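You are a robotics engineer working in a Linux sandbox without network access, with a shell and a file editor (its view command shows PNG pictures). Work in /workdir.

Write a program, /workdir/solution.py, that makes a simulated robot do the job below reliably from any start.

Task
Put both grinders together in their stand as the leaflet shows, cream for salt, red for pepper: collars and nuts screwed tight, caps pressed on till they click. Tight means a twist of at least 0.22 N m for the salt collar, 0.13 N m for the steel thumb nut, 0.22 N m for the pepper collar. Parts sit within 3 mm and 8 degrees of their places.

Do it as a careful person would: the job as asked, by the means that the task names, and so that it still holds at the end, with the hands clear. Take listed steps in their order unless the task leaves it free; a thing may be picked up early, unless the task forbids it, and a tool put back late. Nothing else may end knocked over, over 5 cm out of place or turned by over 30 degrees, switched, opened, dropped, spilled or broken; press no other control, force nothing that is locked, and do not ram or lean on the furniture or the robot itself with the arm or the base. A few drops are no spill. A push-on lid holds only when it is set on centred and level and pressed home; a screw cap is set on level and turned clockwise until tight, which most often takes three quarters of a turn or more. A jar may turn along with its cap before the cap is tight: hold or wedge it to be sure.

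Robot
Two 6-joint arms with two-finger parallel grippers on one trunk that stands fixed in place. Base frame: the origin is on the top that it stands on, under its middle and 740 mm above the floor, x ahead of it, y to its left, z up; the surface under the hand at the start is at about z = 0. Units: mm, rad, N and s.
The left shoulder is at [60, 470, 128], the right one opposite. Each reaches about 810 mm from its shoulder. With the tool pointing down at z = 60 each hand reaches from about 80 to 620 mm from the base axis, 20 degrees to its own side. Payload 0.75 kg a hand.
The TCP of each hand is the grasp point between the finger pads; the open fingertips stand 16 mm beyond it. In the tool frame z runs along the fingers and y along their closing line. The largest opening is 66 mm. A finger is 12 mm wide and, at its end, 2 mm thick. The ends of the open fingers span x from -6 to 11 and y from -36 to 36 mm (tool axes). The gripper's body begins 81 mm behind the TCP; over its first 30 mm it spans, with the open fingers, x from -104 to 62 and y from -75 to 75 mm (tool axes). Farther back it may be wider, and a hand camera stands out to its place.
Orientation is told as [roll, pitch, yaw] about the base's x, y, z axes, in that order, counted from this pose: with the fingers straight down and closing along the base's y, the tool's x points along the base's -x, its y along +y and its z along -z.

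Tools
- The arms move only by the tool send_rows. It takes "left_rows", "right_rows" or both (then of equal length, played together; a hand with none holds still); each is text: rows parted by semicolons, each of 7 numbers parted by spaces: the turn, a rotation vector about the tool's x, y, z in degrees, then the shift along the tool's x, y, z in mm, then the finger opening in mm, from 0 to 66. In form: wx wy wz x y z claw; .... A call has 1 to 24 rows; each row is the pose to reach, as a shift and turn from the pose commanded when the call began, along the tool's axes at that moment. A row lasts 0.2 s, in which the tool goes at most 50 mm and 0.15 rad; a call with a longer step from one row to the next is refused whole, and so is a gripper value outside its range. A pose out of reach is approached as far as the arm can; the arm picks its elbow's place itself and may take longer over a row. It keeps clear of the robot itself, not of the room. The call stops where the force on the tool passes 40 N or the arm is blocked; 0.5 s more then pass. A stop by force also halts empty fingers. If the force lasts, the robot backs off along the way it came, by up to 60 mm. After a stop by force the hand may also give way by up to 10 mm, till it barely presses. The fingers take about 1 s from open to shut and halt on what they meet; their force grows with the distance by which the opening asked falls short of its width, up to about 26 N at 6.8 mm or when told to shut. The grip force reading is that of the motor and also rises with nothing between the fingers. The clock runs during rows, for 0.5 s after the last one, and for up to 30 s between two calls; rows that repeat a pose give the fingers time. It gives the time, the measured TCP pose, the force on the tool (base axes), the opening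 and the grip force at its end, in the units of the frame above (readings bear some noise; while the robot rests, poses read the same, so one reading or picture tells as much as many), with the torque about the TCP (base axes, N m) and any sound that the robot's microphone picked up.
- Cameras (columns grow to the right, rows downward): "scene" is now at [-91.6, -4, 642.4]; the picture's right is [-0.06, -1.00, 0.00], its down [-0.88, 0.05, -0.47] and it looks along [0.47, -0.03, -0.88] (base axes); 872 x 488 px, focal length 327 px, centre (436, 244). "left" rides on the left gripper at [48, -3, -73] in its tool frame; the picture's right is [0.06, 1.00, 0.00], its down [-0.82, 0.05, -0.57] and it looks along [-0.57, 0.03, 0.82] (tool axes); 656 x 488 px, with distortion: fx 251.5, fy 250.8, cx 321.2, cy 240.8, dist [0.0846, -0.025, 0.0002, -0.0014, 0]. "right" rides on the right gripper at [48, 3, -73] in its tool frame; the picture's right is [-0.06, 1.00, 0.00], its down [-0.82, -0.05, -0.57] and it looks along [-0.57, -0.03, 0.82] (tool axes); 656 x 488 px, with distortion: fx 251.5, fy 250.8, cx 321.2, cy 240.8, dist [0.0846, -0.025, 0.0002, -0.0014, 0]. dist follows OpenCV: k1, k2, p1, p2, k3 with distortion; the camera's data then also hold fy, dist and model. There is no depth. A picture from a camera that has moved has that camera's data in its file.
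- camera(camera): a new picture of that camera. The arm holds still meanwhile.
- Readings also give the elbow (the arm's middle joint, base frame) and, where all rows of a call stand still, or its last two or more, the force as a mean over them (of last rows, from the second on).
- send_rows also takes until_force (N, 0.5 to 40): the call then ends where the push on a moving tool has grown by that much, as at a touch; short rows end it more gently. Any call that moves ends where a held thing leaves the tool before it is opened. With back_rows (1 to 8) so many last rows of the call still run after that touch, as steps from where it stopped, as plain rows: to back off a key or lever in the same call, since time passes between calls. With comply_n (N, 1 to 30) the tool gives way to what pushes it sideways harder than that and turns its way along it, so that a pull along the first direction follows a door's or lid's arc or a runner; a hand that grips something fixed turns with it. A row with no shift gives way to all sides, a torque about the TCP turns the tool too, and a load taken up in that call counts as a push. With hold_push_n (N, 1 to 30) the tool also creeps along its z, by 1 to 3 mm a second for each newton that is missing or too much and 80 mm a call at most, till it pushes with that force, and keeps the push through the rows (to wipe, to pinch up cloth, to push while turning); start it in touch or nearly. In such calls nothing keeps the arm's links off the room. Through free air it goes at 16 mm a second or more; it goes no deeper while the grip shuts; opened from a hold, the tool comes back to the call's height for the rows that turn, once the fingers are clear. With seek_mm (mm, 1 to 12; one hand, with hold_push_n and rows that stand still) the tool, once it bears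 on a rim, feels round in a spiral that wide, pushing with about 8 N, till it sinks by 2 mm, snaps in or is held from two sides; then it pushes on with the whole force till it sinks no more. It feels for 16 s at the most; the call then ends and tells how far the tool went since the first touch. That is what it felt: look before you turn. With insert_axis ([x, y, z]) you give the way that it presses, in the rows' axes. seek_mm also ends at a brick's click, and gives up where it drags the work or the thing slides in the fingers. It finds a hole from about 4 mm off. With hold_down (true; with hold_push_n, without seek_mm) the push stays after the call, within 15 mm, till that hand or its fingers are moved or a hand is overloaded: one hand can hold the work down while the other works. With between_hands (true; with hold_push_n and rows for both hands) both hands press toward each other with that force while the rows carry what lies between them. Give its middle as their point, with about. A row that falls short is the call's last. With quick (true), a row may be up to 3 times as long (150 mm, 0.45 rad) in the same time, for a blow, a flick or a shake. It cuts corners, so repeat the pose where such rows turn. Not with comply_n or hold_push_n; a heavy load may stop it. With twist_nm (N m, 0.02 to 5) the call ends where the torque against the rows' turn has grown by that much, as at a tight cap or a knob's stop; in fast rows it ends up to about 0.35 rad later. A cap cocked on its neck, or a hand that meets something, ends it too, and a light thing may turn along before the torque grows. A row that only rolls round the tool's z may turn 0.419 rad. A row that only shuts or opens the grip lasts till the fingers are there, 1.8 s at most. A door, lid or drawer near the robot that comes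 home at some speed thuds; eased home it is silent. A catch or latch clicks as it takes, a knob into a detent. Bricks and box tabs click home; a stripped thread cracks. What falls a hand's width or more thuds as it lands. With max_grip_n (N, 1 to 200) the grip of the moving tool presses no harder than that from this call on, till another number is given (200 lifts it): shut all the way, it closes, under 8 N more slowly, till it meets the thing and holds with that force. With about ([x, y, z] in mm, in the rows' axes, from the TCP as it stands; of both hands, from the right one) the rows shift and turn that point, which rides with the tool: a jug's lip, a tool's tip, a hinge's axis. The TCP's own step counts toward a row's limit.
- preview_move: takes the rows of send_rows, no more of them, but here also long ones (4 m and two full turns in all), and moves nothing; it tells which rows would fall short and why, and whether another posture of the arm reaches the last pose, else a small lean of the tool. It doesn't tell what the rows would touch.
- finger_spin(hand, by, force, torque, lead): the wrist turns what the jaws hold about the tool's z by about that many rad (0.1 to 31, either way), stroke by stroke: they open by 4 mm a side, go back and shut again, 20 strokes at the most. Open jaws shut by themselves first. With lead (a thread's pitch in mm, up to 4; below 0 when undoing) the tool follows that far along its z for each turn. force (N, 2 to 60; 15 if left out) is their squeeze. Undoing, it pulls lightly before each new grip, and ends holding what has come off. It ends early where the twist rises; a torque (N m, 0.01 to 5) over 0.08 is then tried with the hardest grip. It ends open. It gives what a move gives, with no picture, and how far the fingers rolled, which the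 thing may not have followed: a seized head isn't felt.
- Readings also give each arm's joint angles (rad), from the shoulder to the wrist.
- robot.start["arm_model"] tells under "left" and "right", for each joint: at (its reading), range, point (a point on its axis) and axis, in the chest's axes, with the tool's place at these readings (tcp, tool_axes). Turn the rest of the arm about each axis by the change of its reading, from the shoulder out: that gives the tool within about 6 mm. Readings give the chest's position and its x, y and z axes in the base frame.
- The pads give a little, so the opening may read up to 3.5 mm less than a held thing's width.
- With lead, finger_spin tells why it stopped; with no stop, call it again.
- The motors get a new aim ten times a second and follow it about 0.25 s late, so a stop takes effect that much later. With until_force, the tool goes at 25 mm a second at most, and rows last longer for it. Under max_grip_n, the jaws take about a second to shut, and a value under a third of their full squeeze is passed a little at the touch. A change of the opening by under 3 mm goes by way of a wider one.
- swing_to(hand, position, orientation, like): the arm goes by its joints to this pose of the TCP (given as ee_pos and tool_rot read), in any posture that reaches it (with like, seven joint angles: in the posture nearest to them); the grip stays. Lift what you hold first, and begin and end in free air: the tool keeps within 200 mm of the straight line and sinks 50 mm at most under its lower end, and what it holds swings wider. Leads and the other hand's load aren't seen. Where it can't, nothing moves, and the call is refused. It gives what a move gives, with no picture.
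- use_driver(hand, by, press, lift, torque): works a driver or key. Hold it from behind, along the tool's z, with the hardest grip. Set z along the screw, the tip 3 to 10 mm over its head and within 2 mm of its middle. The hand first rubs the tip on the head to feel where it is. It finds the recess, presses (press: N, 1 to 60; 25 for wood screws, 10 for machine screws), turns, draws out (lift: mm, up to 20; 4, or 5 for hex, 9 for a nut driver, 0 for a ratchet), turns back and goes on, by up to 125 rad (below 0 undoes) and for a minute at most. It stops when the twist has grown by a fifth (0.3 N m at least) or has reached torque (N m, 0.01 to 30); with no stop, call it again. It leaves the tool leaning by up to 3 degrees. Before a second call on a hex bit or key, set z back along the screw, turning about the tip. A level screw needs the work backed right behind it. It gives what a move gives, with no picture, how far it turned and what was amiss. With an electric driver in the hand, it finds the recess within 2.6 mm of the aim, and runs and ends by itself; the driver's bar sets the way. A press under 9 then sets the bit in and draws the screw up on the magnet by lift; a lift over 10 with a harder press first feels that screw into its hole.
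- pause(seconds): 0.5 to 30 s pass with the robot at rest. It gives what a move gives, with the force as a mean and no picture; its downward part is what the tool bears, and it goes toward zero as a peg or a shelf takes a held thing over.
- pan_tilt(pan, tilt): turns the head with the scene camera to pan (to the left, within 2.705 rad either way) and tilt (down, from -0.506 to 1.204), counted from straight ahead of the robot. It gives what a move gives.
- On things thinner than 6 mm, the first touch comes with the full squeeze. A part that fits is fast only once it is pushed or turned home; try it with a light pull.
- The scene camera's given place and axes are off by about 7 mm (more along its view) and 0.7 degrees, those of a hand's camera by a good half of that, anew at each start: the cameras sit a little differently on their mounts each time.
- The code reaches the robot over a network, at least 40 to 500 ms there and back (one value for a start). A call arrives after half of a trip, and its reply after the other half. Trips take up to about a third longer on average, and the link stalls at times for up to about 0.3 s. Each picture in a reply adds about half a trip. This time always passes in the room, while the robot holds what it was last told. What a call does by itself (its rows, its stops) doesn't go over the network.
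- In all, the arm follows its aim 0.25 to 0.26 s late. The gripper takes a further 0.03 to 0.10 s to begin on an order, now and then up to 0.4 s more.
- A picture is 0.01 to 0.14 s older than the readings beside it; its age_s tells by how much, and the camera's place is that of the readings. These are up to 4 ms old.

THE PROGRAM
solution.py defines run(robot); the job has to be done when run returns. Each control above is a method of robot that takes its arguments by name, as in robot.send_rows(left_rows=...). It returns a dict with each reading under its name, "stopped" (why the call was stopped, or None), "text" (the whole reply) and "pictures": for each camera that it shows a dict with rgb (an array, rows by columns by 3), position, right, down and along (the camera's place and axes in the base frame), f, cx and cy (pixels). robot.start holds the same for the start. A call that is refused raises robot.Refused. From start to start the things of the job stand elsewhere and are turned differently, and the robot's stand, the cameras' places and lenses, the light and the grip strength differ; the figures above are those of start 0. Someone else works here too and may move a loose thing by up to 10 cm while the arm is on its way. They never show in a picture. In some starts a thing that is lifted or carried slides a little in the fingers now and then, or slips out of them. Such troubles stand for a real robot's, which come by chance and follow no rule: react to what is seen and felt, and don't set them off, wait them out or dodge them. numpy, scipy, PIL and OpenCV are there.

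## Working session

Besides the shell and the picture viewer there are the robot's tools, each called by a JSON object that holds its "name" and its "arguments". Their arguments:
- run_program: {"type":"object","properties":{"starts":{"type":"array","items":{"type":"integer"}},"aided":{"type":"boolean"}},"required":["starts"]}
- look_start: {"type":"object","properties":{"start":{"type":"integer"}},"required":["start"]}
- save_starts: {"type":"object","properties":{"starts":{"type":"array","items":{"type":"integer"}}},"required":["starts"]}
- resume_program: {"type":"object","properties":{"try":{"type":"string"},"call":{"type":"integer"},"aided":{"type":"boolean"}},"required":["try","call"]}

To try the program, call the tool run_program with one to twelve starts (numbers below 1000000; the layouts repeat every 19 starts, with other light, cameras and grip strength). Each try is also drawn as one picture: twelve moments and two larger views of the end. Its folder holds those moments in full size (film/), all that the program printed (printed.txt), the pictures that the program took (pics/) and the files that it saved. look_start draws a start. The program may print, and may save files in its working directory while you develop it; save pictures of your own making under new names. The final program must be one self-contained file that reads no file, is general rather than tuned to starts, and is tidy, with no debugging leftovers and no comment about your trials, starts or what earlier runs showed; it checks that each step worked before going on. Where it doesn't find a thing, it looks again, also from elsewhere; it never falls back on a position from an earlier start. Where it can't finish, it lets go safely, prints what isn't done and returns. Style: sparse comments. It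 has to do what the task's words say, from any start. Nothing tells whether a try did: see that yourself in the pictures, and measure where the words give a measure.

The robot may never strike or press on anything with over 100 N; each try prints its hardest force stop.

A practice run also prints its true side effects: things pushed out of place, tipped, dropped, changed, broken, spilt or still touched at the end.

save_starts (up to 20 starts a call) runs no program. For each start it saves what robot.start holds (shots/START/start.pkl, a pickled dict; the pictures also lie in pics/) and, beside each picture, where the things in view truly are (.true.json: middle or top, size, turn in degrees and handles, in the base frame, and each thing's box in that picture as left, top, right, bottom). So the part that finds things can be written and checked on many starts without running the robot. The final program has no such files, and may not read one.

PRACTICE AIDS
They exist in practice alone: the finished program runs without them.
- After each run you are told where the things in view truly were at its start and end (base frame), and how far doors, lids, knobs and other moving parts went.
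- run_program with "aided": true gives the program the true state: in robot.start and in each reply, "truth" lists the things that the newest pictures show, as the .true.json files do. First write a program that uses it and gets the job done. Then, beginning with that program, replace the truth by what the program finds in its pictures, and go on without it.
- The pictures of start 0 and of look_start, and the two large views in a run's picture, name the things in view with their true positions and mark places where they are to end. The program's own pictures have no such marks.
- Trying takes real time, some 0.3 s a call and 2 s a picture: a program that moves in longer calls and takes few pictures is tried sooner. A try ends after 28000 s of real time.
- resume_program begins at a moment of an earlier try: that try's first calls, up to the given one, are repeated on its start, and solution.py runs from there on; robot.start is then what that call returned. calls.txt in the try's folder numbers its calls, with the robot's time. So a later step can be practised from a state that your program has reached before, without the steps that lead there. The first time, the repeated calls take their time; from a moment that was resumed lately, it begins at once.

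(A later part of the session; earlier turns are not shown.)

```bash
cd /workdir && cat src/c_job.py; cat dev/tail.py dev/x4.py dev/x2.py dev/build.sh dev/res.sh dev/sn.py
```

```text
ORDER = ['jar', 'seal', 'collar', 'spring', 'ring', 'cone', 'head', 'washer', 'nut', 'cap']
TRAY, RIBS, PLATE = 4., 11., 12.
WRIST = (3, 4)
SWEEP = 1.45
TIGHTEN = dict(collar=(23, .33), nut=(15, .19))
# Height of the fingertips over a part's foot when it is held.
HOLD = dict(jar=44, seal=-.8, collar=1, spring=2, ring=6, cone=6, head=14, washer=-.6, nut=2.5, cap=6)
# Heights over the jar's foot: where a part's foot comes to rest, and where it first meets its guide.
SEAT = dict(jar=0, seal=62, collar=72, spring=84, ring=84, cone=93, head=86, washer=114, nut=122, cap=114)
ENTRY = dict(jar=18, seal=78, collar=78, spring=126.5, ring=126.5, cone=126.5, head=126.5, washer=126.5, nut=126.5, cap=128)


class Grinder:
    """One set of parts with the arm that builds it."""

    def __init__(self, name, colour, arm):
        self.name, self.arm, self.well, self.stack = name, arm, None, []
        hues = dict(jar=name, seal='orange', collar=colour, head=colour, cap=colour)
        self.blank = {kind: Body(kind, hues.get(kind, 'grey')) for kind in ORDER}
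        self.loose = {}

    def guides(self):
        """The parts that the next one is centred on."""
        kinds = ('collar', 'head') if len(self.stack) > 2 else ('jar',)
        return [body for body in self.stack if body.kind in kinds] or [self.well]

    def point(self, height):
        """On the grinder's axis, this far over the jar's foot."""
        return np.r_[self.guides()[0].at[:2], PLATE + height]

    def shift(self, shift):
        for body in (self.well, *self.stack):
            body.at += shift

    def level(self):
        return apply(self.arm.T, self.arm.held.at)[2] - PLATE

    def offset(self):
        return (apply(self.arm.T, self.arm.held.at) - self.point(0))[:2]

    def field(self):
        """Corners of this arm's half of the table."""
        return ((0, 20), (350, 440)) if self.arm.side > 0 else ((0, -440), (350, -20))


class Job:
    def __init__(self, robot):
        self.robot = robot
        self.grinders = [Grinder('salt', 'cream', Arm(robot, 'left')), Grinder('pepper', 'red', Arm(robot, 'right'))]

    def bodies(self, but=None):
        every = [body for g in self.grinders for body in (g.well, *g.stack, *g.loose.values())]
        return [body for body in every if body is not None and body is not but]

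    def survey(self):
        arms = [g.arm for g in self.grinders]
        for arm in arms:
            arm.swing(upright((200, 250 * arm.side, 220)))
        for arm in arms:
            arm.mount, found = find_mount(arm.look(), arm.given_mount, arm.width)
            note('mount', gap(arm.mount, arm.given_mount), found)  # D
        scene = View(self.robot.start['pictures']['scene'])
        wells = [body for _, body in search([scene], Body('well', 'wood'), (50, -200), (350, 200), [0])[:2]]
        for g, well in zip(self.grinders, sorted(wells, key=lambda body: -body.at[1])):
            g.well = well.copy(well.at * [1, 1, 0])
        for g in self.grinders:
            for _, body in identify([scene], [g.blank[k] for k in ('collar', 'head', 'seal', 'cap', 'ring')], *g.field(), [TRAY], wells):
                if body:
                    g.loose[body.kind] = body.copy([*body.at[:2], RIBS if body.kind == 'seal' else TRAY])
        views = []
        for g in self.grinders:
            arm, side = g.arm, g.arm.side
            tray = np.mean([body.at for body in g.loose.values()], 0) * [1, 1, 0]
            stand = g.well.at
            for at, yaw in ((tray + [40, 10 * side, 170], 0), (tray + [-80, 0, 140], 0), (tray + [-60, -10 * side, 150], -1.3),
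                            (stand + [0, -40 * side, 150], -1.2), (stand + [20, -20 * side, 100], -.3), (stand + [10, 0, 190], .3),
                            (tray + [10, -20 * side, 140], .7)):
                arm.go(upright(at, yaw * side))
                views.append(arm.look())
            arm.go(upright(tray + [0, 30 * side, 170]))
        misses = calibrate(arms, views, self.bodies())
        note('calibration', [(len(m), np.median(m).round(2), np.max(m).round(1)) for m in misses], [np.degrees(arm.error[:6]) for arm in arms])  # D
        for g in self.grinders:
            mine = [view for view in views if view.arm is g.arm and abs(view.eye[1]) > 130]
            for score, body in identify(mine, [g.blank[k] for k in ORDER if k not in g.loose], *g.field(), [TRAY, RIBS], self.bodies()):
                if body:
                    g.loose[body.kind] = body.copy([*body.at[:2], RIBS if body.kind in ('seal', 'washer') else TRAY])
                    note(body.kind, body.at, score)  # D
        for view in views: snap(view, self.bodies(), 'survey')  # D

    def over(self, arm, goal):
        """Waypoints to the goal that pass over whatever stands on the way."""
        T = arm.T
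        a, b = T[:3, 3], goal[:3, 3]
        below = TIP if arm.held is None else max(TIP, arm.held.at[2])
        top = 10.
        for body in self.bodies():
            share = np.clip((body.at - a)[:2] @ (b - a)[:2] / max((b - a)[:2] @ (b - a)[:2], 1), 0, 1)
            if norm((a + share * (b - a) - body.at)[:2]) < body.radius + 70:
                top = max(top, body.at[2] + body.height)
        level = top + below + 22
        first = [shifted(T, Z * (level - a[2]))] if a[2] < level - 5 else []
        last = [shifted(goal, Z * (level - b[2]))] if b[2] < level - 5 else []
        return [*first, *last, goal]

    def clearance(self, T, opening, part):
        """Least gap between the fingers at this pose and the things around the part."""
        corners = FINGER[[1, 2, 7, 0, 1]] + Y * (opening / 2 + 2)
        points = np.concatenate([np.linspace(a, b, 10) for a, b in zip(corners, corners[1:])])
        points = apply(T, np.r_[points, points * [1, -1, 1], grid([-20, 30], [-70, 70], [-78]), [[62, 0, -65]]])
        gaps = [np.maximum(norm((points - body.at)[:, :2], axis=1) - outer, points[:, 2] - body.at[2] - top).min()
                for body in self.bodies(part) for _, outer, _, top in body.tubes]
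        return min(gaps)

    def grasp(self, part, R):
        """Tool pose that has the part between the fingertips."""
        return pose(part.point(HOLD[part.kind]) - R @ [1.5, 0, TIP], R)

    def plan(self, arm, part, opening):
        options = []
        for yaw in np.radians(np.arange(-105, 106, 15)):
            for lean in (0, .2, .35):
                T = self.grasp(part, turn(Z * yaw) @ DOWN @ turn(Y * lean))
                options.append((abs(yaw + .1 * arm.side) + 10 * lean + max(8 - self.clearance(T, opening, part), 0), len(options), T))
        for _, _, T in sorted(options)[:30]:
            if arm.reaches(shifted(T, Z * 70), shifted(T, [-2, 4 * arm.side, -3])):
                return T[:3, :3]
        raise Failed(f'the {part.kind} is out of reach')

    def pick(self, g, kind):
        arm, part = g.arm, g.loose[kind]
        opening = min(2 * part.radius + 13, 66)
        for _ in range(4):
            R = self.plan(arm, part, opening)
            arm.opening = 66
            self.travel(arm, shifted(self.grasp(part, R), Z * (part.height - HOLD[kind] + 28)))
            view = arm.look()
            seen, score, _ = sight([view], part, 10, .5, self.bodies(part))
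            note('pick', g.name, kind, part.at, seen.at - part.at, score)  # D
            snap(view, [seen], 'over_' + kind)  # D
            if score > .42:
                break
            part = g.loose[kind] = self.find(g, part)
        else:
            raise Failed(f'the {kind} is not where it seemed')
        part = g.loose[kind] = seen.copy([*seen.at[:2], part.at[2]])
        goal = self.grasp(part, R)
        arm.opening = opening
        arm.go(shifted(goal, Z * 7))
        arm.go(goal)
        if norm(gap(goal, arm.T)[:2]) > .5:
            arm.go(shifted(goal, Z * gap(arm.T, goal)[2]), free=WRIST)
        arm.grip(0)
        view = arm.look()
        seen, score, _ = sight([view], part, 4, .5, self.bodies(part))
        note('gripped', arm.width, seen.at - part.at, 'in hand', seen.carried(inverse(arm.T)).at, score)  # D
        snap(view, [seen], 'grip_' + kind)  # D
        arm.take(seen)
        del g.loose[kind]

    def find(self, g, part):
        arm = g.arm
        views = []
        for shift in ((20, 0), (-40, -40 * arm.side)):
            self.travel(arm, upright([*(part.at[:2] + shift), 170]))
            views.append(arm.look())
        found = search(views, part, part.at[:2] - 110, part.at[:2] + 110, [0, TRAY, RIBS], self.bodies(part))
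        note('find', part.kind, [(s, b.at) for s, b in found])  # D
        snap(views[0], [b for _, b in found], 'find_' + part.kind)  # D
        if not found or found[0][0] < .42:
            raise Failed(f'the {part.kind} cannot be found')
        return found[0][1]

    def aim(self, arm, foot, yaw=0.):
        """Tool pose that holds the part upright with its foot here."""
        R = turn(Z * yaw) @ DOWN
        R = turn(np.cross(R @ arm.held.axis, Z)) @ R
        return pose(foot - R @ arm.held.at, R)

    def inspect(self, g, reach, tag):
        """Measures the held part and the grinder in one picture."""
        arm = g.arm
        view, T = arm.look(), arm.T
        (part,), held, _ = fit([view], [arm.held.carried(T)], (.7, .4, .5), .02)
        arm.held = part.carried(inverse(T))
        guides = g.guides()
        others = [part] + [body for body in self.bodies() if body not in guides]
        shifts = grid(span(reach, .7), span(reach, .7), [0])
        start = shifts[np.argmax(match([view], guides, shifts, others) - .03 * (shifts ** 2).sum(1) / reach ** 2)]
        seen, found, _ = fit([view], guides, (reach / 2, reach / 2, .3), others=others, start=start,
                             reaches=(2, 2, 1.5, 1.5))
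        note('inspect', tag, arm.width, 'in hand', arm.held.at, arm.held.axis, held, 'target', seen[0].at - guides[0].at, found)  # D
        snap(view, [part, *seen], tag + '_' + part.kind, others[1:])  # D
        if found > .35:
            g.shift((seen[0].at - guides[0].at) * [1, 1, 0])
        return found

    def place(self, g, kind, yaw=0.):
        arm, entry = g.arm, ENTRY[kind]
        aside = np.array([20, 55 * arm.side, 0]) * (arm.held.radius > 12)
        self.travel(arm, self.aim(arm, g.point(entry + 22) + aside, yaw))
        if self.inspect(g, 8, 'far') < .4:
            raise Failed('the grinder is not where it was')
        arm.go(self.aim(arm, g.point(entry + 20), yaw), self.aim(arm, g.point(entry + 12), yaw))
        for attempt in range(6):
            arm.go(self.aim(arm, g.point(entry + 4), yaw))
            self.inspect(g, 1.5, 'near')
            for _ in range(4):
                note('off', g.offset(), g.level())  # D
                if norm(g.offset()) < .6:
                    break
                arm.go(self.aim(arm, g.point(g.level()), yaw), free=WRIST)
            for depth in (3, 6, 8):
                arm.go(self.aim(arm, g.point(entry - depth), yaw))
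                note('entry', g.level(), 'for', entry - depth, 'off', g.offset())  # D
                if g.level() < entry - 2.5:
                    break
            else:
                self.inspect(g, 1.5, 'blocked')
                arm.go(self.aim(arm, g.point(entry + 8), yaw))
                continue
            break
        else:
            raise Failed('blocked')
        for height in np.r_[np.arange(SEAT[kind] + 4, g.level() - 4, 14)[::-1], SEAT[kind] - np.arange(0, 20, 3)]:
            arm.go(self.aim(arm, g.point(height), yaw))
            note('foot at', g.level(), 'for', height, 'off', g.offset())  # D
            if g.level() > height + 3.5:
                break
        self.inspect(g, 1.5, 'down')  # D

    def screw(self, g, kind):
        arm, turned = g.arm, 0.
        push, twist = TIGHTEN[kind]
        grasp = g.level()
        for stroke in range(14):
            start = yaw_of(arm.T)
            reply = arm.roll(start + SWEEP, .13, hold_push_n=6, twist_nm=.09)
            turned += start - yaw_of(arm.T)
            note('turn', turned, 'level', g.level(), 'off', g.offset(), 'F', arm.force, 'T', arm.torque * 100, arm.width, reply['stopped'])  # D
            self.inspect(g, 1.5, 'turned')  # D
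            if kind == 'nut':  # D
                grasp = g.level()  # D
            self.regrip(g, grasp)
            if reply['stopped']:
                break
        for _ in range(3):
            start = yaw_of(arm.T)
            arm.read(self.robot.send_rows(**{arm.name + '_rows': '; '.join(['0 0 0 0 0 0 0'] * 6)}, hold_push_n=push))
            note('pushed', 'level', g.level(), 'off', g.offset(), 'F', arm.force, 'T', arm.torque * 100)  # D
            for _ in range(8):
                reply = arm.roll(.12, .03, hold_push_n=push, twist_nm=twist)
                note('tighten', start - yaw_of(arm.T), 'level', g.level(), 'off', g.offset(), 'F', arm.force, 'T', arm.torque * 100, arm.width, reply['stopped'])  # D
                if reply['stopped'] or arm.torque[2] > twist + .03:
                    break
            self.inspect(g, 1.5, 'tight')  # D
            if reply['stopped'] or arm.torque[2] > twist + .03:
                arm.relax()
                return
            self.regrip(g, grasp)

    def regrip(self, g, level):
        arm = g.arm
        arm.relax()
        part, span, arm.held = arm.held, arm.width, None
        arm.grip(span + 12)
        arm.roll(yaw_of(arm.T) - SWEEP, .41)
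        part = part.copy(g.point(level), Z)
        goal = self.grasp(part, turn(Z * SWEEP) @ DOWN)
        for _ in range(2):
            if norm(gap(goal, arm.T)[:3]) > .8:
                arm.go(goal)
        arm.grip(0)
        arm.take(part)

    def release(self, g, yaw=0.):
        arm = g.arm
        part = arm.held.carried(arm.T)
        level = g.level()
        arm.held = None
        arm.grip(arm.width + 5)
        arm.go(shifted(arm.T, Z * 12))
        arm.opening = 66
        arm.go(shifted(arm.T, Z * 15), upright(g.point(max(ENTRY[part.kind], level + part.height) + 30), yaw))
        self.check(g, part.copy(g.point(level), Z))

    def check(self, g, part):
        view = g.arm.look()
        shifts = grid(span(3, 1), span(3, 1), span(8, 1))
        start = shifts[np.argmax(match([view], [part], shifts, g.stack))]
        (seen,), score, _ = fit([view], [part], (2, 2, 6), .03, others=g.stack, start=start)
        note('check', part.kind, seen.at - g.point(0), seen.axis, score)  # D
        snap(view, [seen], 'check_' + part.kind, g.stack)  # D
        g.stack.append(seen.copy([*seen.at[:2], PLATE if part.kind == 'jar' else seen.at[2]], Z))

    def travel(self, arm, goal):
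        arm.go(*self.over(arm, goal))

    def park(self, g):
        goal = upright((190, 240 * g.arm.side, 150))
        self.travel(g.arm, goal)
        if g.arm.adrift:
            g.arm.swing(shifted(goal, Z * 10))


# ---- practice harness ----
import pickle as _pk, time as _tm, glob as _gl, os as _os
np.set_printoptions(precision=1,suppress=True,linewidth=200,floatmode='fixed')
_S=dict(t=0.,n=0)
def _f(x):
    if isinstance(x,(float,np.floating)): return f'{x:.2f}'
    if isinstance(x,np.ndarray) and x.size==3 and abs(norm(x)-1)<1e-6: return 'ax'+str(np.degrees(x[:2]))
    return str(x)
def note(*a):
    with open('notes.txt','a') as f: f.write(f"{_S['t']:.0f} "+' '.join(map(_f,a))+'\n')
def snap(view,bodies,tag,others=()):
    _S['n']+=1; _os.makedirs('snap',exist_ok=True); name=f"snap/{_S['t']:06.1f}_{_S['n']%100:02d}_{view.arm.name[0] if hasattr(view,'arm') else 's'}_{tag}"
    d={k:v for k,v in view.__dict__.items() if k not in('image','flow','mask','arm')}
    if hasattr(view,'arm'): d['mount']=view.arm.mount
    _pk.dump(dict(view=d,mask=cv2.imencode('.png',view.mask)[1],bodies=[(b.kind,b.hue,b.at,b.axis) for b in bodies],others=[(b.kind,b.hue,b.at,b.axis) for b in others]),open(name+'.pkl','wb'))
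def trace(arm,what,n,stopped):
    with open('trace.txt','a') as f: f.write(' '.join([f"{_S['t']:.2f}",arm.name,what,str(n),str(int(bool(stopped)))]+[f'{v:.5f}' for v in (*arm.command,*arm.q,*arm.way,*arm.force,*arm.torque,arm.width)])+'\n')
class _Proxy:
    def __init__(s,r): s._r=r; s.start=r.start; s.Refused=r.Refused
    def __getattr__(s,k):
        f=getattr(s._r,k)
        def g(**kw):
            r=f(**kw)
            if 'time' in r: _S['t']=r['time']
            _S['last']=r
            snd=[l for l in r.get('text','').split('\n') if 'sound' in l or 'hear' in l]
            if snd: note('SOUND',snd)
            return r
        return g
class _P(_pk.Pickler):
    def persistent_id(s,o):
        if isinstance(o,_Proxy): return 'robot'
        if isinstance(o,type) and globals().get(o.__name__) is o and o.__name__ in('Job','Grinder','Arm','Body','View'): return o.__name__
class _U(_pk.Unpickler):
    def persistent_load(s,k): return _S['robot'] if k=='robot' else globals()[k]
def checkpoint(job,tag):
    with open(f"ck_{_S['t']:.1f}_{tag}.pkl",'wb') as f: _P(f).dump(job)
    note('CK',tag)
def resumed(robot):
    _S['robot']=r=_Proxy(robot); _S['t']=robot.start.get('time',-1)
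    if _S['t']==0: return r,None
    job=_U(open(open('/workdir/dev/resume.txt').read().strip(),'rb')).load()
    for g in job.grinders: g.arm.read(robot.start)
    for g in job.grinders:
        for b in job.bodies()+list(g.blank.values())+[g.arm.held]*(g.arm.held is not None): b.__init__(b.kind,b.hue,b.at,b.axis)
    return r,job
def run(robot):
    robot,job=resumed(robot)
    g=job.grinders[0]; arm=g.arm
    try:
        job.screw(g,'collar'); arm.held=arm.held.copy(apply(inverse(arm.T),g.point(66))); job.release(g,1.); job.park(g); checkpoint(job,'collar')
        for kind in ('spring','ring','cone','head','washer'):
            job.pick(g,kind); job.place(g,kind); job.release(g); job.park(g); checkpoint(job,kind)
    except Failed as e: print(e)
def run(robot):
    robot,job=resumed(robot)
    try:
        job=Job(robot); job.survey(); job.grinders[1].arm.grip(66); checkpoint(job,'survey')
        for kind in ('jar','seal'):
            for g in job.grinders:
                job.pick(g,kind); job.place(g,kind); job.release(g); job.park(g); checkpoint(job,g.name+kind)
        g=job.grinders[0]; job.pick(g,'collar'); job.place(g,'collar',1.2); g.arm.grip(0); checkpoint(job,'collar_down')
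    except Failed as e: print(e)
#!/bin/bash
cd /workdir
(echo "import os; os.environ['OPENBLAS_NUM_THREADS']='1'"; cat src/a_vision.py src/b_arm.py src/c_job.py dev/tail.py dev/$1.py) > solution.py
python3 -m py_compile solution.py
#!/bin/bash
# res.sh run tag : selects checkpoint, prints call number
f=$(ls /workdir/runs/$1*/ck_*_$2.pkl | tail -1); echo $f > /workdir/dev/resume.txt
t=$(basename $f | cut -d_ -f2); echo $f; awk -v t=$t '$2>t-0.06 && $2<t+0.06' $(dirname $f)/calls.txt
import sys,glob,json,os; sys.path.insert(0,'/workdir/dev'); os.chdir('/workdir')
from tv import *
_C={}
def picture(run,given):
    if run not in _C: _C[run]=[(f,json.load(open(f))) for f in sorted(glob.glob(run+'/pics/*.json')) if 'true' not in f]
    f,j=min(_C[run],key=lambda x:norm(np.array(x[1]['position'])-given[:3,3])+100*norm(np.array(x[1]['along'])-given[:3,2]))
    return dict(j,rgb=cv2.imread(f[:-5]+'.png')[...,::-1].copy())
def load(f):
    d=pickle.load(open(f,'rb')); p=picture(f.split('/snap/')[0],d['view']['given']); v=View(p); v.raw=p['rgb']; v.__dict__.update(d['view']); v.mask=cv2.imdecode(d['mask'],0); v.name=os.path.basename(f)[:-4]
    return v,[Body(*b) for b in d['bodies']],[Body(*b) for b in d['others']]
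def tile(v,B,O=(),size=480,dots=True):
    uv=np.concatenate([v.project(v.outline([b],clip=False)[0]) for b in B]) if B else np.array([[150,0],[500,350]]); uv=np.clip(uv,0,[655,400])
    c=(uv.min(0)+uv.max(0))/2; w=max((uv.max(0)-uv.min(0)).max()*1.15+20,90); s=size/w
    M=np.array([[-s,0,size/2+s*c[0]],[0,-s,size/2+s*c[1]]]); im=cv2.warpAffine(v.raw,M,(size,size),flags=cv2.INTER_CUBIC)
    im=(255*(im/255.)**.8).astype(np.uint8)
    for i,b in enumerate(B*dots):
        for u in v.project(v.outline([b],[o for o in list(B)+list(O) if o is not b],pitch=4)[0]): cv2.circle(im,tuple((M@[*u,1]).round().astype(int)),1,(0,255,0) if i==0 else (0,255,255),-1)
    return im
if __name__=='__main__':
    run=glob.glob(f'runs/{sys.argv[1]}*')[0]; F=sorted({f for p in sys.argv[2].split(',') for f in glob.glob(f'{run}/snap/*{p}*.pkl')})
    if len(sys.argv)>3: F=F[slice(*[int(x) if x else None for x in sys.argv[3].split(':')])]
    L=[load(f) for f in F[:20]]; cols=4 if len(L)<=12 else 5
    sheet([tile(*x,size=1600//cols,dots='nodots' not in sys.argv) for x in L],'pics/a.png',cols,[x[0].name for x in L]); print(len(F))
```

View /workdir/start0/pics/000_scene.png

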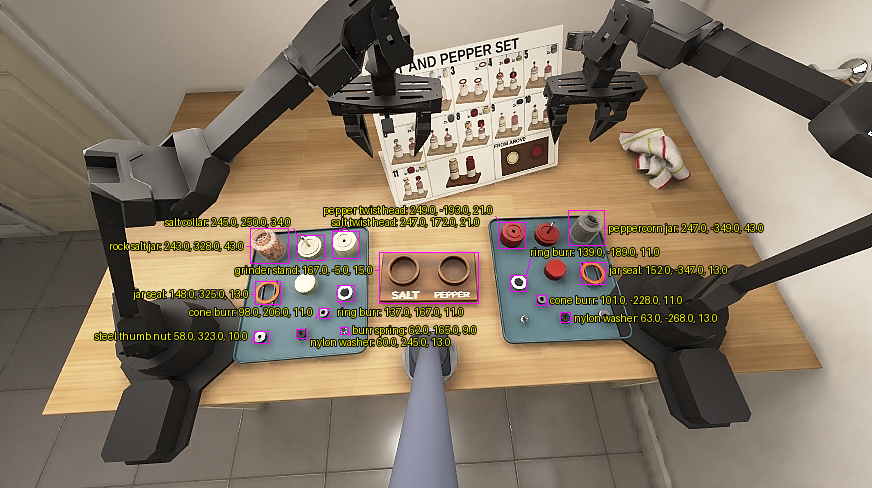

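```bash
cd /workdir && grep -v "  go" runs/014_start5/notes.txt | cut -c1-200 | head -150; cat runs/014_start5/printed.txt | tail -30; ls runs/014_start5 runs/014_start5/film; du -sh runs; df -h . | tail -1
```

```text
217 turn 2.65 level 71.54 off [-2.1  2.4] F [-0.5  0.3  7.2] T [-7.0 21.0  2.0] 49.70 None
217 inspect turned 49.70 in hand [ 2.9  0.0 19.3] ax[-0.0 -0.5] 0.65 target [ 0.2 -0.8  0.0] 0.66
233 turn 5.54 level 71.18 off [-1.4  3.6] F [-0.9  0.1  7.2] T [-11.0  21.0   3.0] 49.30 None
233 inspect turned 49.30 in hand [ 1.5 -0.1 18.4] ax[-1.1 -0.2] 0.62 target [ 0.4 -0.0  0.0] 0.58
248 turn 8.43 level 71.67 off [-1.9  0.2] F [-2.1  2.7  7.8] T [ 4.0 28.0  6.0] 49.30 None
248 inspect turned 49.30 in hand [ 0.6 -0.1 19.5] ax[ 0.5 -0.7] 0.41 target [ 0.1 -0.5  0.0] 0.62
261 turn 9.81 level 71.85 off [-2.1  0.6] F [-0.4  0.5  0.3] T [-16.0 -11.0  -3.0] 49.30 stopped in row 13 (left hand): the torque grew by the amount asked; the commanded pose is now the measured one
261 inspect turned 49.30 in hand [ 3.6 -0.2 16.0] ax[ 0.2 -0.5] 0.35 target [-0.6  0.3  0.1] 0.68
271 pushed level 72.29 off [ 1.3 -6.1] F [-2.1  6.8 21.6] T [16.0  7.0  9.0]
273 tighten 0.09 level 71.02 off [ 1.5 -6.5] F [-3.8  6.8 23.9] T [16.0  8.0 27.0] 49.70 None
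275 tighten 0.20 level 66.37 off [-0.1 -7.2] F [-2.3  4.4 20.8] T [13.0 34.0 25.0] 49.00 None
277 tighten 0.30 level 64.68 off [-0.5 -6.7] F [-4.5  8.0 25.4] T [39.0 56.0 43.0] 49.00 None
277 inspect tight 49.00 in hand [ 2.2  0.1 17.9] ax[0.6 0.3] 0.25 target [0.6 0.8 0.0] 0.50
283 check collar [ 1.1 -2.4 67.2] ax[0.6 0.3] 0.69
287 CK collar
290 pick salt spring [ 48.3 159.9   4.0] [-1.9  0.4 -0.0] 0.48
295 gripped 10.50 [ 4.0  2.8 -0.0] in hand [-0.5  0.3 19.1] 0.47
299 inspect far 10.50 in hand [-0.9  0.3 19.0] ax[-0.1  0.5] 0.31 target [0.2 0.2 0.0] 0.68
302 inspect near 10.50 in hand [-1.1  0.2 19.1] ax[0.2 0.4] 0.34 target [-0.0  0.0 -0.1] 0.70
302 off [ 1.5 -0.7] 132.49
303 off [-1.2  0.9] 129.86
304 off [0.0 0.3] 129.51
305 entry 126.41 for 123.50 off [ 1.2 -1.1]
306 entry 124.73 for 120.50 off [ 1.2 -1.6]
307 entry 124.37 for 118.50 off [ 1.3 -1.0]
307 inspect blocked 10.50 in hand [-1.2  0.3 19.1] ax[0.5 0.5] 0.41 target [-0.1  0.2 -0.1] 0.72
310 inspect near 10.50 in hand [-1.2  0.4 19.1] ax[0.9 0.5] 0.39 target [ 0.1 -0.2  0.0] 0.71
310 off [ 1.3 -3.2] 132.36
312 off [0.2 0.3] 132.08
313 entry 125.18 for 123.50 off [ 0.2 -0.9]
314 entry 124.73 for 120.50 off [ 0.2 -1.5]
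315 entry 124.60 for 118.50 off [ 0.2 -1.5]
315 inspect blocked 10.50 in hand [-1.3  0.3 19.2] ax[1.4 0.4] 0.43 target [-0.2 -0.7 -0.1] 0.71
318 inspect near 10.50 in hand [-1.4  0.3 19.2] ax[1.7 0.2] 0.41 target [ 0.1  0.3 -0.0] 0.71
318 off [ 2.0 -1.9] 130.58
319 off [-0.7  2.0] 130.55
320 off [-1.5  1.0] 130.71
321 off [ 0.3 -0.6] 130.34
323 entry 125.43 for 123.50 off [0.1 0.5]
324 entry 124.54 for 120.50 off [ 0.4 -1.0]
325 entry 124.55 for 118.50 off [ 0.8 -2.1]
325 inspect blocked 10.50 in hand [-1.4  0.4 19.2] ax[1.9 0.2] 0.41 target [ 0.2 -1.2  0.1] 0.69
328 inspect near 10.50 in hand [-1.4  0.5 19.3] ax[2.3 0.3] 0.43 target [-0.2  1.2 -0.0] 0.68
328 off [ 1.2 -2.5] 132.21
330 off [-1.1  2.5] 129.68
330 off [ 0.4 -0.6] 128.86
331 off [-0.4  0.4] 128.66
332 entry 124.37 for 123.50 off [-0.3 -0.9]
333 entry 124.38 for 120.50 off [-0.0 -1.4]
334 entry 124.28 for 118.50 off [-0.5 -1.2]
334 inspect blocked 10.50 in hand [-1.5  0.5 19.4] ax[2.6 0.2] 0.48 target [ 0.1 -0.1 -0.0] 0.72
337 inspect near 10.50 in hand [-1.4  0.7 19.5] ax[3.0 0.2] 0.47 target [-0.0  0.0 -0.0] 0.72
337 off [1.1 0.2] 128.87
339 off [-0.9  0.3] 128.04
340 off [-0.3  0.2] 126.81
341 entry 126.10 for 123.50 off [ 0.2 -0.8]
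342 entry 124.20 for 120.50 off [ 0.3 -1.7]
343 entry 124.21 for 118.50 off [ 0.2 -1.7]
343 inspect blocked 10.50 in hand [-1.5  0.8 19.5] ax[3.2 0.4] 0.47 target [-0.2 -0.4  0.0] 0.71
346 inspect near 10.50 in hand [-1.4  0.9 19.6] ax[3.5 0.4] 0.44 target [ 0.0  0.2 -0.0] 0.70
346 off [ 0.2 -0.7] 130.64
347 off [-0.9  2.2] 128.92
348 off [-0.2  0.0] 128.83
349 entry 126.37 for 123.50 off [ 0.7 -1.8]
350 entry 123.68 for 120.50 off [ 0.5 -2.2]
351 foot at 123.66 for 116.00 off [ 0.6 -2.5]
351 inspect down 10.50 in hand [-1.7  0.8 19.6] ax[3.5 0.4] 0.47 target [ 0.0 -0.2 -0.0] 0.69
356 check spring [ -1.0  -2.6 120.6] ax[-0.3 -0.0] 0.33
359 CK spring
362 pick salt ring [123.0 156.0   4.0] [0.2 0.6 0.4] 0.84
366 gripped 28.30 [-0.1 -0.1  0.7] in hand [ 0.8  0.0 22.0] 0.81
370 inspect far 28.30 in hand [ 0.9  0.0 21.8] ax[ 0.3 -0.0] 0.74 target [0.3 0.7 0.1] 0.69
373 inspect near 28.30 in hand [ 0.9  0.0 21.6] ax[ 0.8 -0.1] 0.73 target [-0.2 -0.1 -0.0] 0.69
373 off [ 1.2 -1.6] 132.85
375 off [-0.2  1.2] 130.97
376 off [0.3 0.3] 130.68
377 entry 125.98 for 123.50 off [-0.3 -0.4]
378 entry 121.58 for 120.50 off [-0.5 -0.6]
379 foot at 114.65 for 116.00 off [-0.0  0.1]
380 foot at 102.96 for 102.00 off [0.2 0.2]
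381 foot at 88.66 for 88.00 off [0.3 0.4]
382 foot at 82.96 for 84.00 off [0.4 0.2]
384 foot at 82.99 for 81.00 off [0.3 0.2]
384 foot at 82.66 for 78.00 off [ 0.2 -0.6]
384 inspect down 28.30 in hand [ 1.2  0.0 21.6] ax[ 0.3 -0.7] 0.53 target [-0.5 -0.7 -0.0] 0.62
389 check ring [ 1.1  0.0 82.8] ax[ 0.0 -0.2] 0.72
392 CK ring
395 pick salt cone [ 87.0 197.7   4.0] [0.4 0.7 0.2] 0.76
400 gripped 15.00 [0.2 0.4 0.1] in hand [ 3.1 -0.2 22.7] 0.62
404 inspect far 15.00 in hand [ 3.1 -0.3 22.7] ax[-0.2 -0.1] 0.55 target [0.4 0.1 0.1] 0.62
407 inspect near 15.00 in hand [ 3.1 -0.3 22.6] ax[-0.1 -0.1] 0.57 target [0.2 0.3 0.1] 0.61
407 off [ 1.2 -0.8] 130.60
408 off [-0.9  3.1] 127.13
409 off [-0.6  1.4] 127.22
410 off [-0.6  1.2] 127.43
412 entry 123.48 for 123.50 off [ 1.4 -0.7]
414 foot at 113.75 for 111.00 off [-0.2 -0.3]
415 foot at 97.13 for 97.00 off [0.1 0.3]
416 foot at 92.33 for 93.00 off [ 0.1 -0.1]
417 foot at 91.44 for 90.00 off [-0.2  0.1]
418 foot at 89.67 for 87.00 off [0.0 0.0]
419 foot at 89.67 for 84.00 off [ 0.0 -0.1]
419 inspect down 15.00 in hand [ 3.2 -0.3 22.6] ax[-0.1 -0.1] 0.37 target [-0.6 -0.4 -0.0] 0.65
424 check cone [-3.5 -0.2 95.8] ax[-0.6  0.0] 0.72
427 CK cone
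429 pick salt head [232.9 152.9   4.0] [-0.3  0.3  0.1] 0.80
436 gripped 49.30 [0.1 0.4 0.1] in hand [ 2.4  0.0 30.3] 0.74
439 inspect far 49.30 in hand [ 2.5 -0.0 30.4] ax[-0.4  0.0] 0.65 target [0.3 0.4 0.1] 0.66
442 inspect near 49.30 in hand [ 2.4 -0.1 30.5] ax[-0.4  0.1] 0.66 target [-0.3 -0.4  0.0] 0.59
442 off [ 1.3 -1.8] 130.37
443 off [-0.5  2.9] 126.90
444 off [-1.3  1.0] 126.85
445 off [-0.0  1.0] 126.87
447 entry 122.00 for 123.50 off [ 0.7 -1.7]
449 foot at 104.60 for 104.00 off [-0.2 -1.0]
450 foot at 90.31 for 90.00 off [0.9 0.0]
451 foot at 86.61 for 86.00 off [ 0.8 -0.5]
452 foot at 83.29 for 83.00 off [-0.0 -0.5]
453 foot at 83.04 for 80.00 off [ 0.4 -0.2]
454 foot at 83.04 for 77.00 off [ 0.5 -0.5]
454 inspect down 49.30 in hand [ 2.4 -0.1 30.4] ax[-0.8  0.2] 0.62 target [-1.0 -0.3 -0.1] 0.41
459 check head [ 1.0 -0.3 84.1] ax[ 1.7 -0.5] 0.70
463 CK head
465 pick salt washer [ 51.9 239.1  11.0] [ 1.0  1.2 -0.0] 0.65
470 gripped 16.40 [-0.1  1.9  0.2] in hand [ 1.9  0.1 15.3] 0.61
474 inspect far 16.40 in hand [ 1.9  0.0 15.3] ax[0.7 0.7] 0.50 target [ 0.8 -0.0  0.1] 0.61
477 inspect near 16.40 in hand [ 2.0  0.0 15.3] ax[0.7 0.5] 0.50 target [-0.2  0.0  0.0] 0.55
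477 off [ 1.2 -0.5] 131.26
478 off [-0.9  1.5] 129.27
479 off [0.2 0.7] 128.09
480 off [0.3 0.8] 127.89
482 entry 125.04 for 123.50 off [ 0.7 -1.2]
483 entry 124.06 for 120.50 off [ 1.3 -1.4]
484 entry 123.89 for 118.50 off [ 1.0 -1.2]
485 foot at 123.82 for 118.00 off [ 1.1 -1.6]
485 inspect down 16.10 in hand [ 1.9  0.0 15.3] ax[0.7 0.2] 0.51 target [-0.1 -0.8 -0.1] 0.51
490 check washer [ -1.7   1.0 118.5] ax[-0.6  0.1] 0.68
493 CK washer
runs/014_start5:
calls.txt
ck_286.8_collar.pkl
ck_359.0_spring.pkl
ck_392.5_ring.pkl
ck_427.0_cone.pkl
ck_462.6_head.pkl
ck_493.1_washer.pkl
film
film.png
notes.txt
pics
printed.txt
snap
solution.py
trace.txt

runs/014_start5/film:
00_208s.png
01_233s.png
02_248s.png
03_275s.png
04_290s.png
05_323s.png
06_341s.png
07_379s.png
08_399s.png
09_443s.png
10_467s.png
11_493s.png
570M	runs
/dev/vda        252G  2.1G   80G   3% /
```

```bash
cd /workdir && python3 dev/sn.py 014_start5 spring 0:6 nodots; cat dev/tv.py dev/sheet.py; cp pics/a.png pics/b.png
```

```text
6
import os; os.environ['OPENBLAS_NUM_THREADS']='1'
import sys,time,pickle; sys.path.insert(0,'dev'); sys.path.insert(0,'src')
from a_vision import *
from sheet import *
np.set_printoptions(precision=2,suppress=True,linewidth=170)
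def nom(h): t,R=MOUNTS[h]; return pose(t,Rotation.from_matrix(R).as_matrix())
def overlay(v,bodies,s=2,others=()):
    im=cv2.resize(v.image,None,fx=s,fy=s,interpolation=cv2.INTER_CUBIC)
    for b in bodies:
        for u in v.project(v.outline([b],[o for o in list(bodies)+list(others) if o is not b])[0]): cv2.circle(im,tuple(((u+.5)*s).astype(int)),1,(0,255,0),-1)
    return im
if __name__=='__main__':
  import geo
  for r in (9,1,17):
    P=pics(f'runs/005_start{r}'); B=geo.scene(r)
    for h,s in (('left',1),('right',-1)):
        E=[e for e in P if e['cam']==h]; t=time.time()
        m,q=find_mount(View(E[0]['pic']),nom(h),66); print(r,h,gap(m,nom(h))*[1,1,1,57,57,57],q,geo.MOUNT[r,h][:3],round(time.time()-t,2))
        for e in [e for e in E if e['tag']=='tray' and e['p'][2]>150 and e['p'][0]>170][:2]:
            v=View(e['pic']); v.mask_fingers(m,66); v.T=v.given@inverse(nom(h))@m; t=time.time(); out=[]
            for k in ('jar','collar','head','seal','cap','ring','well'):
                hue={'jar':'salt' if s>0 else 'pepper','seal':'orange','ring':'grey','well':'wood'}.get(k,'cream' if s>0 else 'red')
                f=search([v],Body(k,hue),(0,-130 if s>0 else -450),(340,420 if s>0 else 100),[4])
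                tr=[p for kk,p in B if kk==k]
                out.append(k+' '+' '.join(f'{sc:.2f}@{min(norm((b.at-p)[:2]) for p in tr):.0f}' for sc,b in f[:2]))
            print('   ',' | '.join(out),round(time.time()-t,1),round(v.grain,2))
import pickle,sys,cv2,numpy as np
def sheet(ims,out,cols=3,labels=None):
    h,w=ims[0].shape[:2]; rows=(len(ims)+cols-1)//cols
    W=np.zeros((rows*h,cols*w,3),np.uint8)
    for i,im in enumerate(ims):
        im=np.ascontiguousarray(im).copy()
        if labels: cv2.putText(im,str(labels[i]),(4,16),0,0.5,(0,0,0),3); cv2.putText(im,str(labels[i]),(4,16),0,0.5,(255,255,0),1)
        W[i//cols*h:i//cols*h+im.shape[0],i%cols*w:i%cols*w+im.shape[1]]=im[:h,:w]
    cv2.imwrite(out,W[...,::-1])
def pics(run): return [e for e in pickle.load(open(f'{run}/log.pkl','rb')) if e['kind']=='pic']
def zoom(im,x0,y0,x1,y1,s,gamma=1.0,grid=0):
    c=cv2.resize(im[y0:y1,x0:x1],None,fx=s,fy=s,interpolation=cv2.INTER_CUBIC)
    c=(255*(c/255.)**gamma).astype(np.uint8)
    if grid:
        for x in range(-(-x0//grid)*grid,x1,grid):
            u=int((x-x0+.5)*s); c[::4,u]=(0,255,255); cv2.putText(c,str(x),(u+2,c.shape[0]-4),0,0.4,(0,255,0),1)
        for y in range(-(-y0//grid)*grid,y1,grid):
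            v=int((y-y0+.5)*s); c[v,::4]=(0,255,255); cv2.putText(c,str(y),(2,v-2),0,0.4,(0,255,0),1)
    return c
```

View /workdir/pics/b.png

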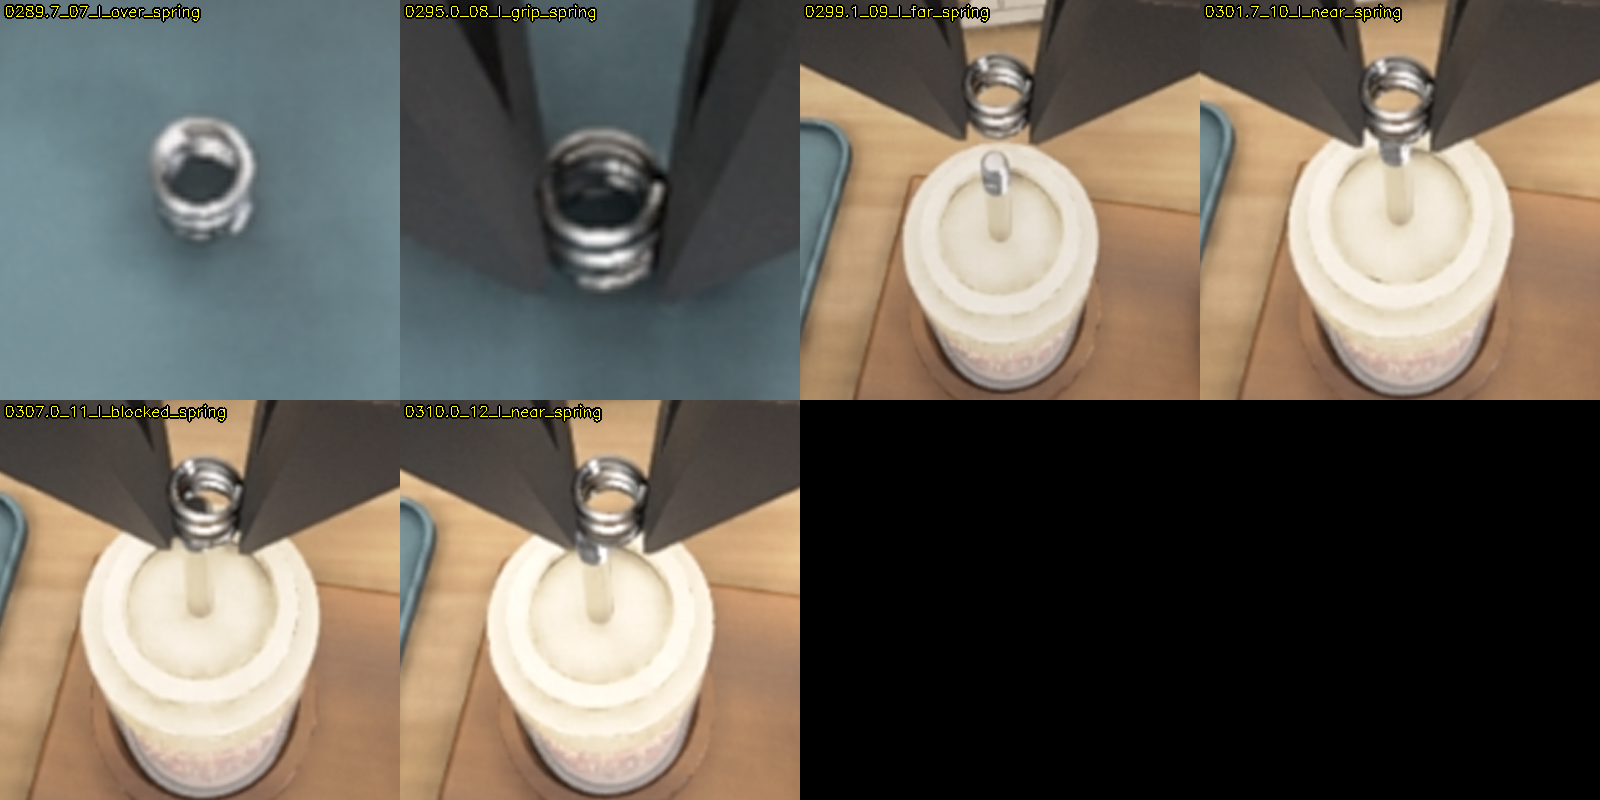

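```bash
cd /workdir && for r in 007_start1 008_start2; do echo == $r; grep -n "seal" runs/$r/notes.txt | cut -c1-160 | head -5; grep -B6 -A1 "left the tool" runs/$r/notes.txt | cut -c1-200 | head -12; done; head -5 runs/014_start5/calls.txt | cut -c1-200; wc -l runs/0{08,14}*/calls.txt; for r in runs/008* runs/014*; do echo $r $(ls $r/pics/*.png | wc -l) $(stat -c %y $r/solution.py | cut -c12-19) $(stat -c %y $r/notes.txt | cut -c12-19) $(stat -c %y $r/film.png | cut -c12-19); done; ls shots; ls shots/5 shots/5/pics; sed -n 1,30p dev/geo.py
```

```text
== 007_start1
78:107 pick salt seal [156.4 314.5  11.0] [ 0.4 -0.1  0.7] 0.89
92:121 check seal [-3.6 -2.2 53.9] 0.33
99:126 pick pepper seal [ 155.8 -360.6   11.0] [-0.4  0.2  0.1] 0.83
120:146 check seal [-4.1  0.4 65.2] 0.39
104   go [ 0.8 -0.0  0.8  0.0  0.0  0.2] dq [-2.8  0.1 -3.0  0.2  2.6 -5.5] F [0.7 2.3 1.5] 9 
107   go [-0.5  0.9 -0.1  0.2  0.1  0.4] dq [-0.0 -0.8  1.1  0.0  3.5  6.7] F [ 0.6 -0.1  0.8] 7 
107 pick salt seal [156.4 314.5  11.0] [ 0.4 -0.1  0.7] 0.89
108   go [-0.3  0.3 -1.0  0.1 -0.1  0.2] dq [ 2.1  2.0  2.7 -2.3 -3.9  6.9] F [-0.3 -0.4  0.1] 3 
109   go [ 0.0  0.2 -0.3  0.1 -0.1  0.3] dq [ 0.4  1.1  0.4 -1.8 -0.5  6.0] F [ 0.2 -0.4  1.5] 1 
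110 gripped 46.50 [ 0.3 -0.6  0.7] in hand [ 1.4 -0.1 15.7] ax[-0.1  0.0] 0.81
113   go [-29.4 160.9   9.0   0.3   0.0   0.4] dq [ -74.6 -519.9  682.0   -2.1 -156.7  -65.8] F [ 0.7 -1.3  0.6] 15 stopped in row 9 (left hand): the held thing left the tool; the commanded pose is no
113 inspect 0.00 in hand [ 0.9 -0.2 15.6] ax[-0.5 -0.1] 0.18 target [-3.4  1.0 -0.3] 0.41
== 008_start2
85:138 pick salt seal [158.1 317.0  11.0] [0.1 0.2 0.3] 0.76
136 CK pepperjar
138   go [ 0.2 -0.1 -0.8  0.2  0.3  0.1] dq [-4.6  7.3 -2.1  4.3  0.5 -4.8] F [1.3 0.2 1.0] 7 
138 pick salt seal [158.1 317.0  11.0] [0.1 0.2 0.3] 0.76
140   go [-0.6  1.4 -0.2 -0.0  0.1  0.1] dq [-3.1 -5.0  4.8  1.6  0.5 -2.1] F [-0.6  0.0  2.0] 3 
142   go [-0.2  0.2 -0.3  0.2  0.2 -0.2] dq [-0.2  3.9 -1.6  0.6  2.4 -1.0] F [-0.2 -0.1  0.7] 1 
144 gripped 46.40 [-0.0 -0.6  0.1] in hand [ 2.2 -0.1 15.8] 0.76
146   go [-81.4 229.3 -19.3  -0.5  -0.2  -0.7] dq [-136.0 -772.4  907.9    1.7 -144.6 -147.5] F [ 0.0 -0.4  1.4] 14 stopped in row 5 (left hand): the held thing left the tool; the commanded pose is no
1 2.3 s swing_to
2 3.9 s swing_to
3 4.2 s camera
4 5.1 s camera
5 9.7 s send_rows
   44 runs/008_start12/calls.txt
   90 runs/008_start2/calls.txt
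  154 runs/008_start5/calls.txt
  158 runs/008_start9/calls.txt
  384 runs/014_start5/calls.txt
  830 total
runs/008_start12 22 09:42:07 09:44:26 00:00:00
runs/008_start2 35 09:42:07 09:46:22 00:00:00
runs/008_start5 53 09:42:06 09:48:08 00:00:00
runs/008_start9 53 09:42:08 09:48:55 00:00:00
runs/014_start5 46 10:24:53 10:34:45 00:00:00
0
1
10
11
12
13
14
15
16
17
18
2
3
4
5
6
7
8
9
shots/5:
pics
start.pkl

shots/5/pics:
000_left.json
000_left.png
000_left.true.json
000_right.json
000_right.png
000_right.true.json
000_scene.json
000_scene.png
000_scene.true.json
from v0 import *
from sheet import *
NOM={'left':(np.array([48,-3,-73.]),Rot.from_matrix([[0.058,-0.8167,-0.5742],[0.9983,0.0475,0.0334],[-0.0001,-0.5751,0.8181]]).as_matrix()),
'right':(np.array([48,3,-72.3]),Rot.from_matrix([[-0.0608,-0.8166,-0.574],[0.9981,-0.0498,-0.0349],[0,-0.575,0.8181]]).as_matrix())}
MOUNT={(9,'left'):[-3.53,-1.54,-1.16,-0.02,0.06,-0.09],(9,'right'):[-1.52,3.52,3.13,-0.05,-0.15,0.23],(1,'left'):[0.23,-1.7,5.42,-0.09,-0.16,-0.14],(1,'right'):[1.1,-0.36,3.67,0.14,-0.19,-0.12],(17,'left'):[-3.8,0.35,1.08,-0.1,0.15,0.07],(17,'right'):[-2.66,-1.23,6.29,-0.11,-0.38,-0.24]}
F=np.array([[8.16,0.23,17.52],[-1.79,-0.14,16.47],[-24.4,6.24,-44.53],[17.95,24.97,-34.6]])
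Z=np.array([0,0,1.])
def fmask(v,mt,mR,w):
    for s in (-1,1):
        G=np.array([F[0],F[1],F[2],[-26,8,-56],[0,60,-70],[28,60,-42],[28,22,-42],F[3]])*[1,s,1]+[0,s*w/2,0]
        P=np.concatenate([np.linspace(a,b,8) for a,b in zip(G,np.roll(G,-1,0))])
        uv=v.pix((P-mt)@mR); m=np.zeros_like(v.mask); cv2.fillPoly(m,[uv.round().astype(np.int32)],1); v.mask|=cv2.dilate(m,np.ones((9,9),np.uint8))
    v.mask[380:]=1
# circles (r,z), silhouettes (r,z0,z1), solids
SH=dict(
jar=dict(c=[[26,0],[26,61],[16.5,78],[14,78]],s=[[26,2,59],[16.5,63,77]],o=[[0,26,0,61],[0,16.5,61,78]]),
collar=dict(c=[[25.3,0],[25.3,16],[20,20],[15.3,20],[2.75,61]],s=[[25.3,1,15],[2.75,25,60]],o=[[0,25.3,0,16],[15.3,20,16,20],[0,2.75,16,61]]),
head=dict(c=[[25.2,0],[25.2,30.5],[16.5,34.5],[14.5,34.5],[3.4,30.5]],s=[[25.2,2,29]],o=[[3.4,25.2,0,30.5],[14.5,16.5,30.5,34.5]]),
seal=dict(c=[[23.5,0],[23.5,4],[17.5,4],[17.5,0]],s=[],o=[[17.5,23.5,0,4]]),
cap=dict(c=[[20,0],[20,20],[18.5,22]],s=[[20,2,19]],o=[[0,20,0,20],[0,18.5,20,22]]),
ring=dict(c=[[14.5,0],[14.5,13],[9,13]],s=[[14.5,2,12]],o=[[9,14.5,0,13]]),
cone=dict(c=[[8,14],[3.4,14]],s=[[8,7,13]],o=[[3.4,8,0,14]]),
nut=dict(c=[[10.3,0],[10.3,11],[3.4,11]],s=[[10.3,2,10]],o=[[3.4,10.3,0,11]]),
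washer=dict(c=[[8.5,0],[8.5,4],[3.4,4]],s=[],o=[[3.4,8.5,0,4]]),
spring=dict(c=[[5.5,0],[5.5,10],[4,10]],s=[[5.5,2,9]],o=[[4,5.5,0,10]]),
well=dict(c=[[34,12],[34,30],[27.5,30],[27.5,12]],s=[[34,14,29]],o=[[27.5,34,12,30]]))
LAY=dict(jar=(250,318,4),collar=(250,240,4),head=(250,162,4),seal=(155,318,11),cap=(165,240,4),ring=(140,160,4),cone=(102,200,4),nut=(65,318,4),washer=(65,240,11),spring=(65,160,4))
STAND={9:(200,-4,-1),1:(204,-29,11),17:(233,-36,1)}
def scene(r):
    B=[]
```

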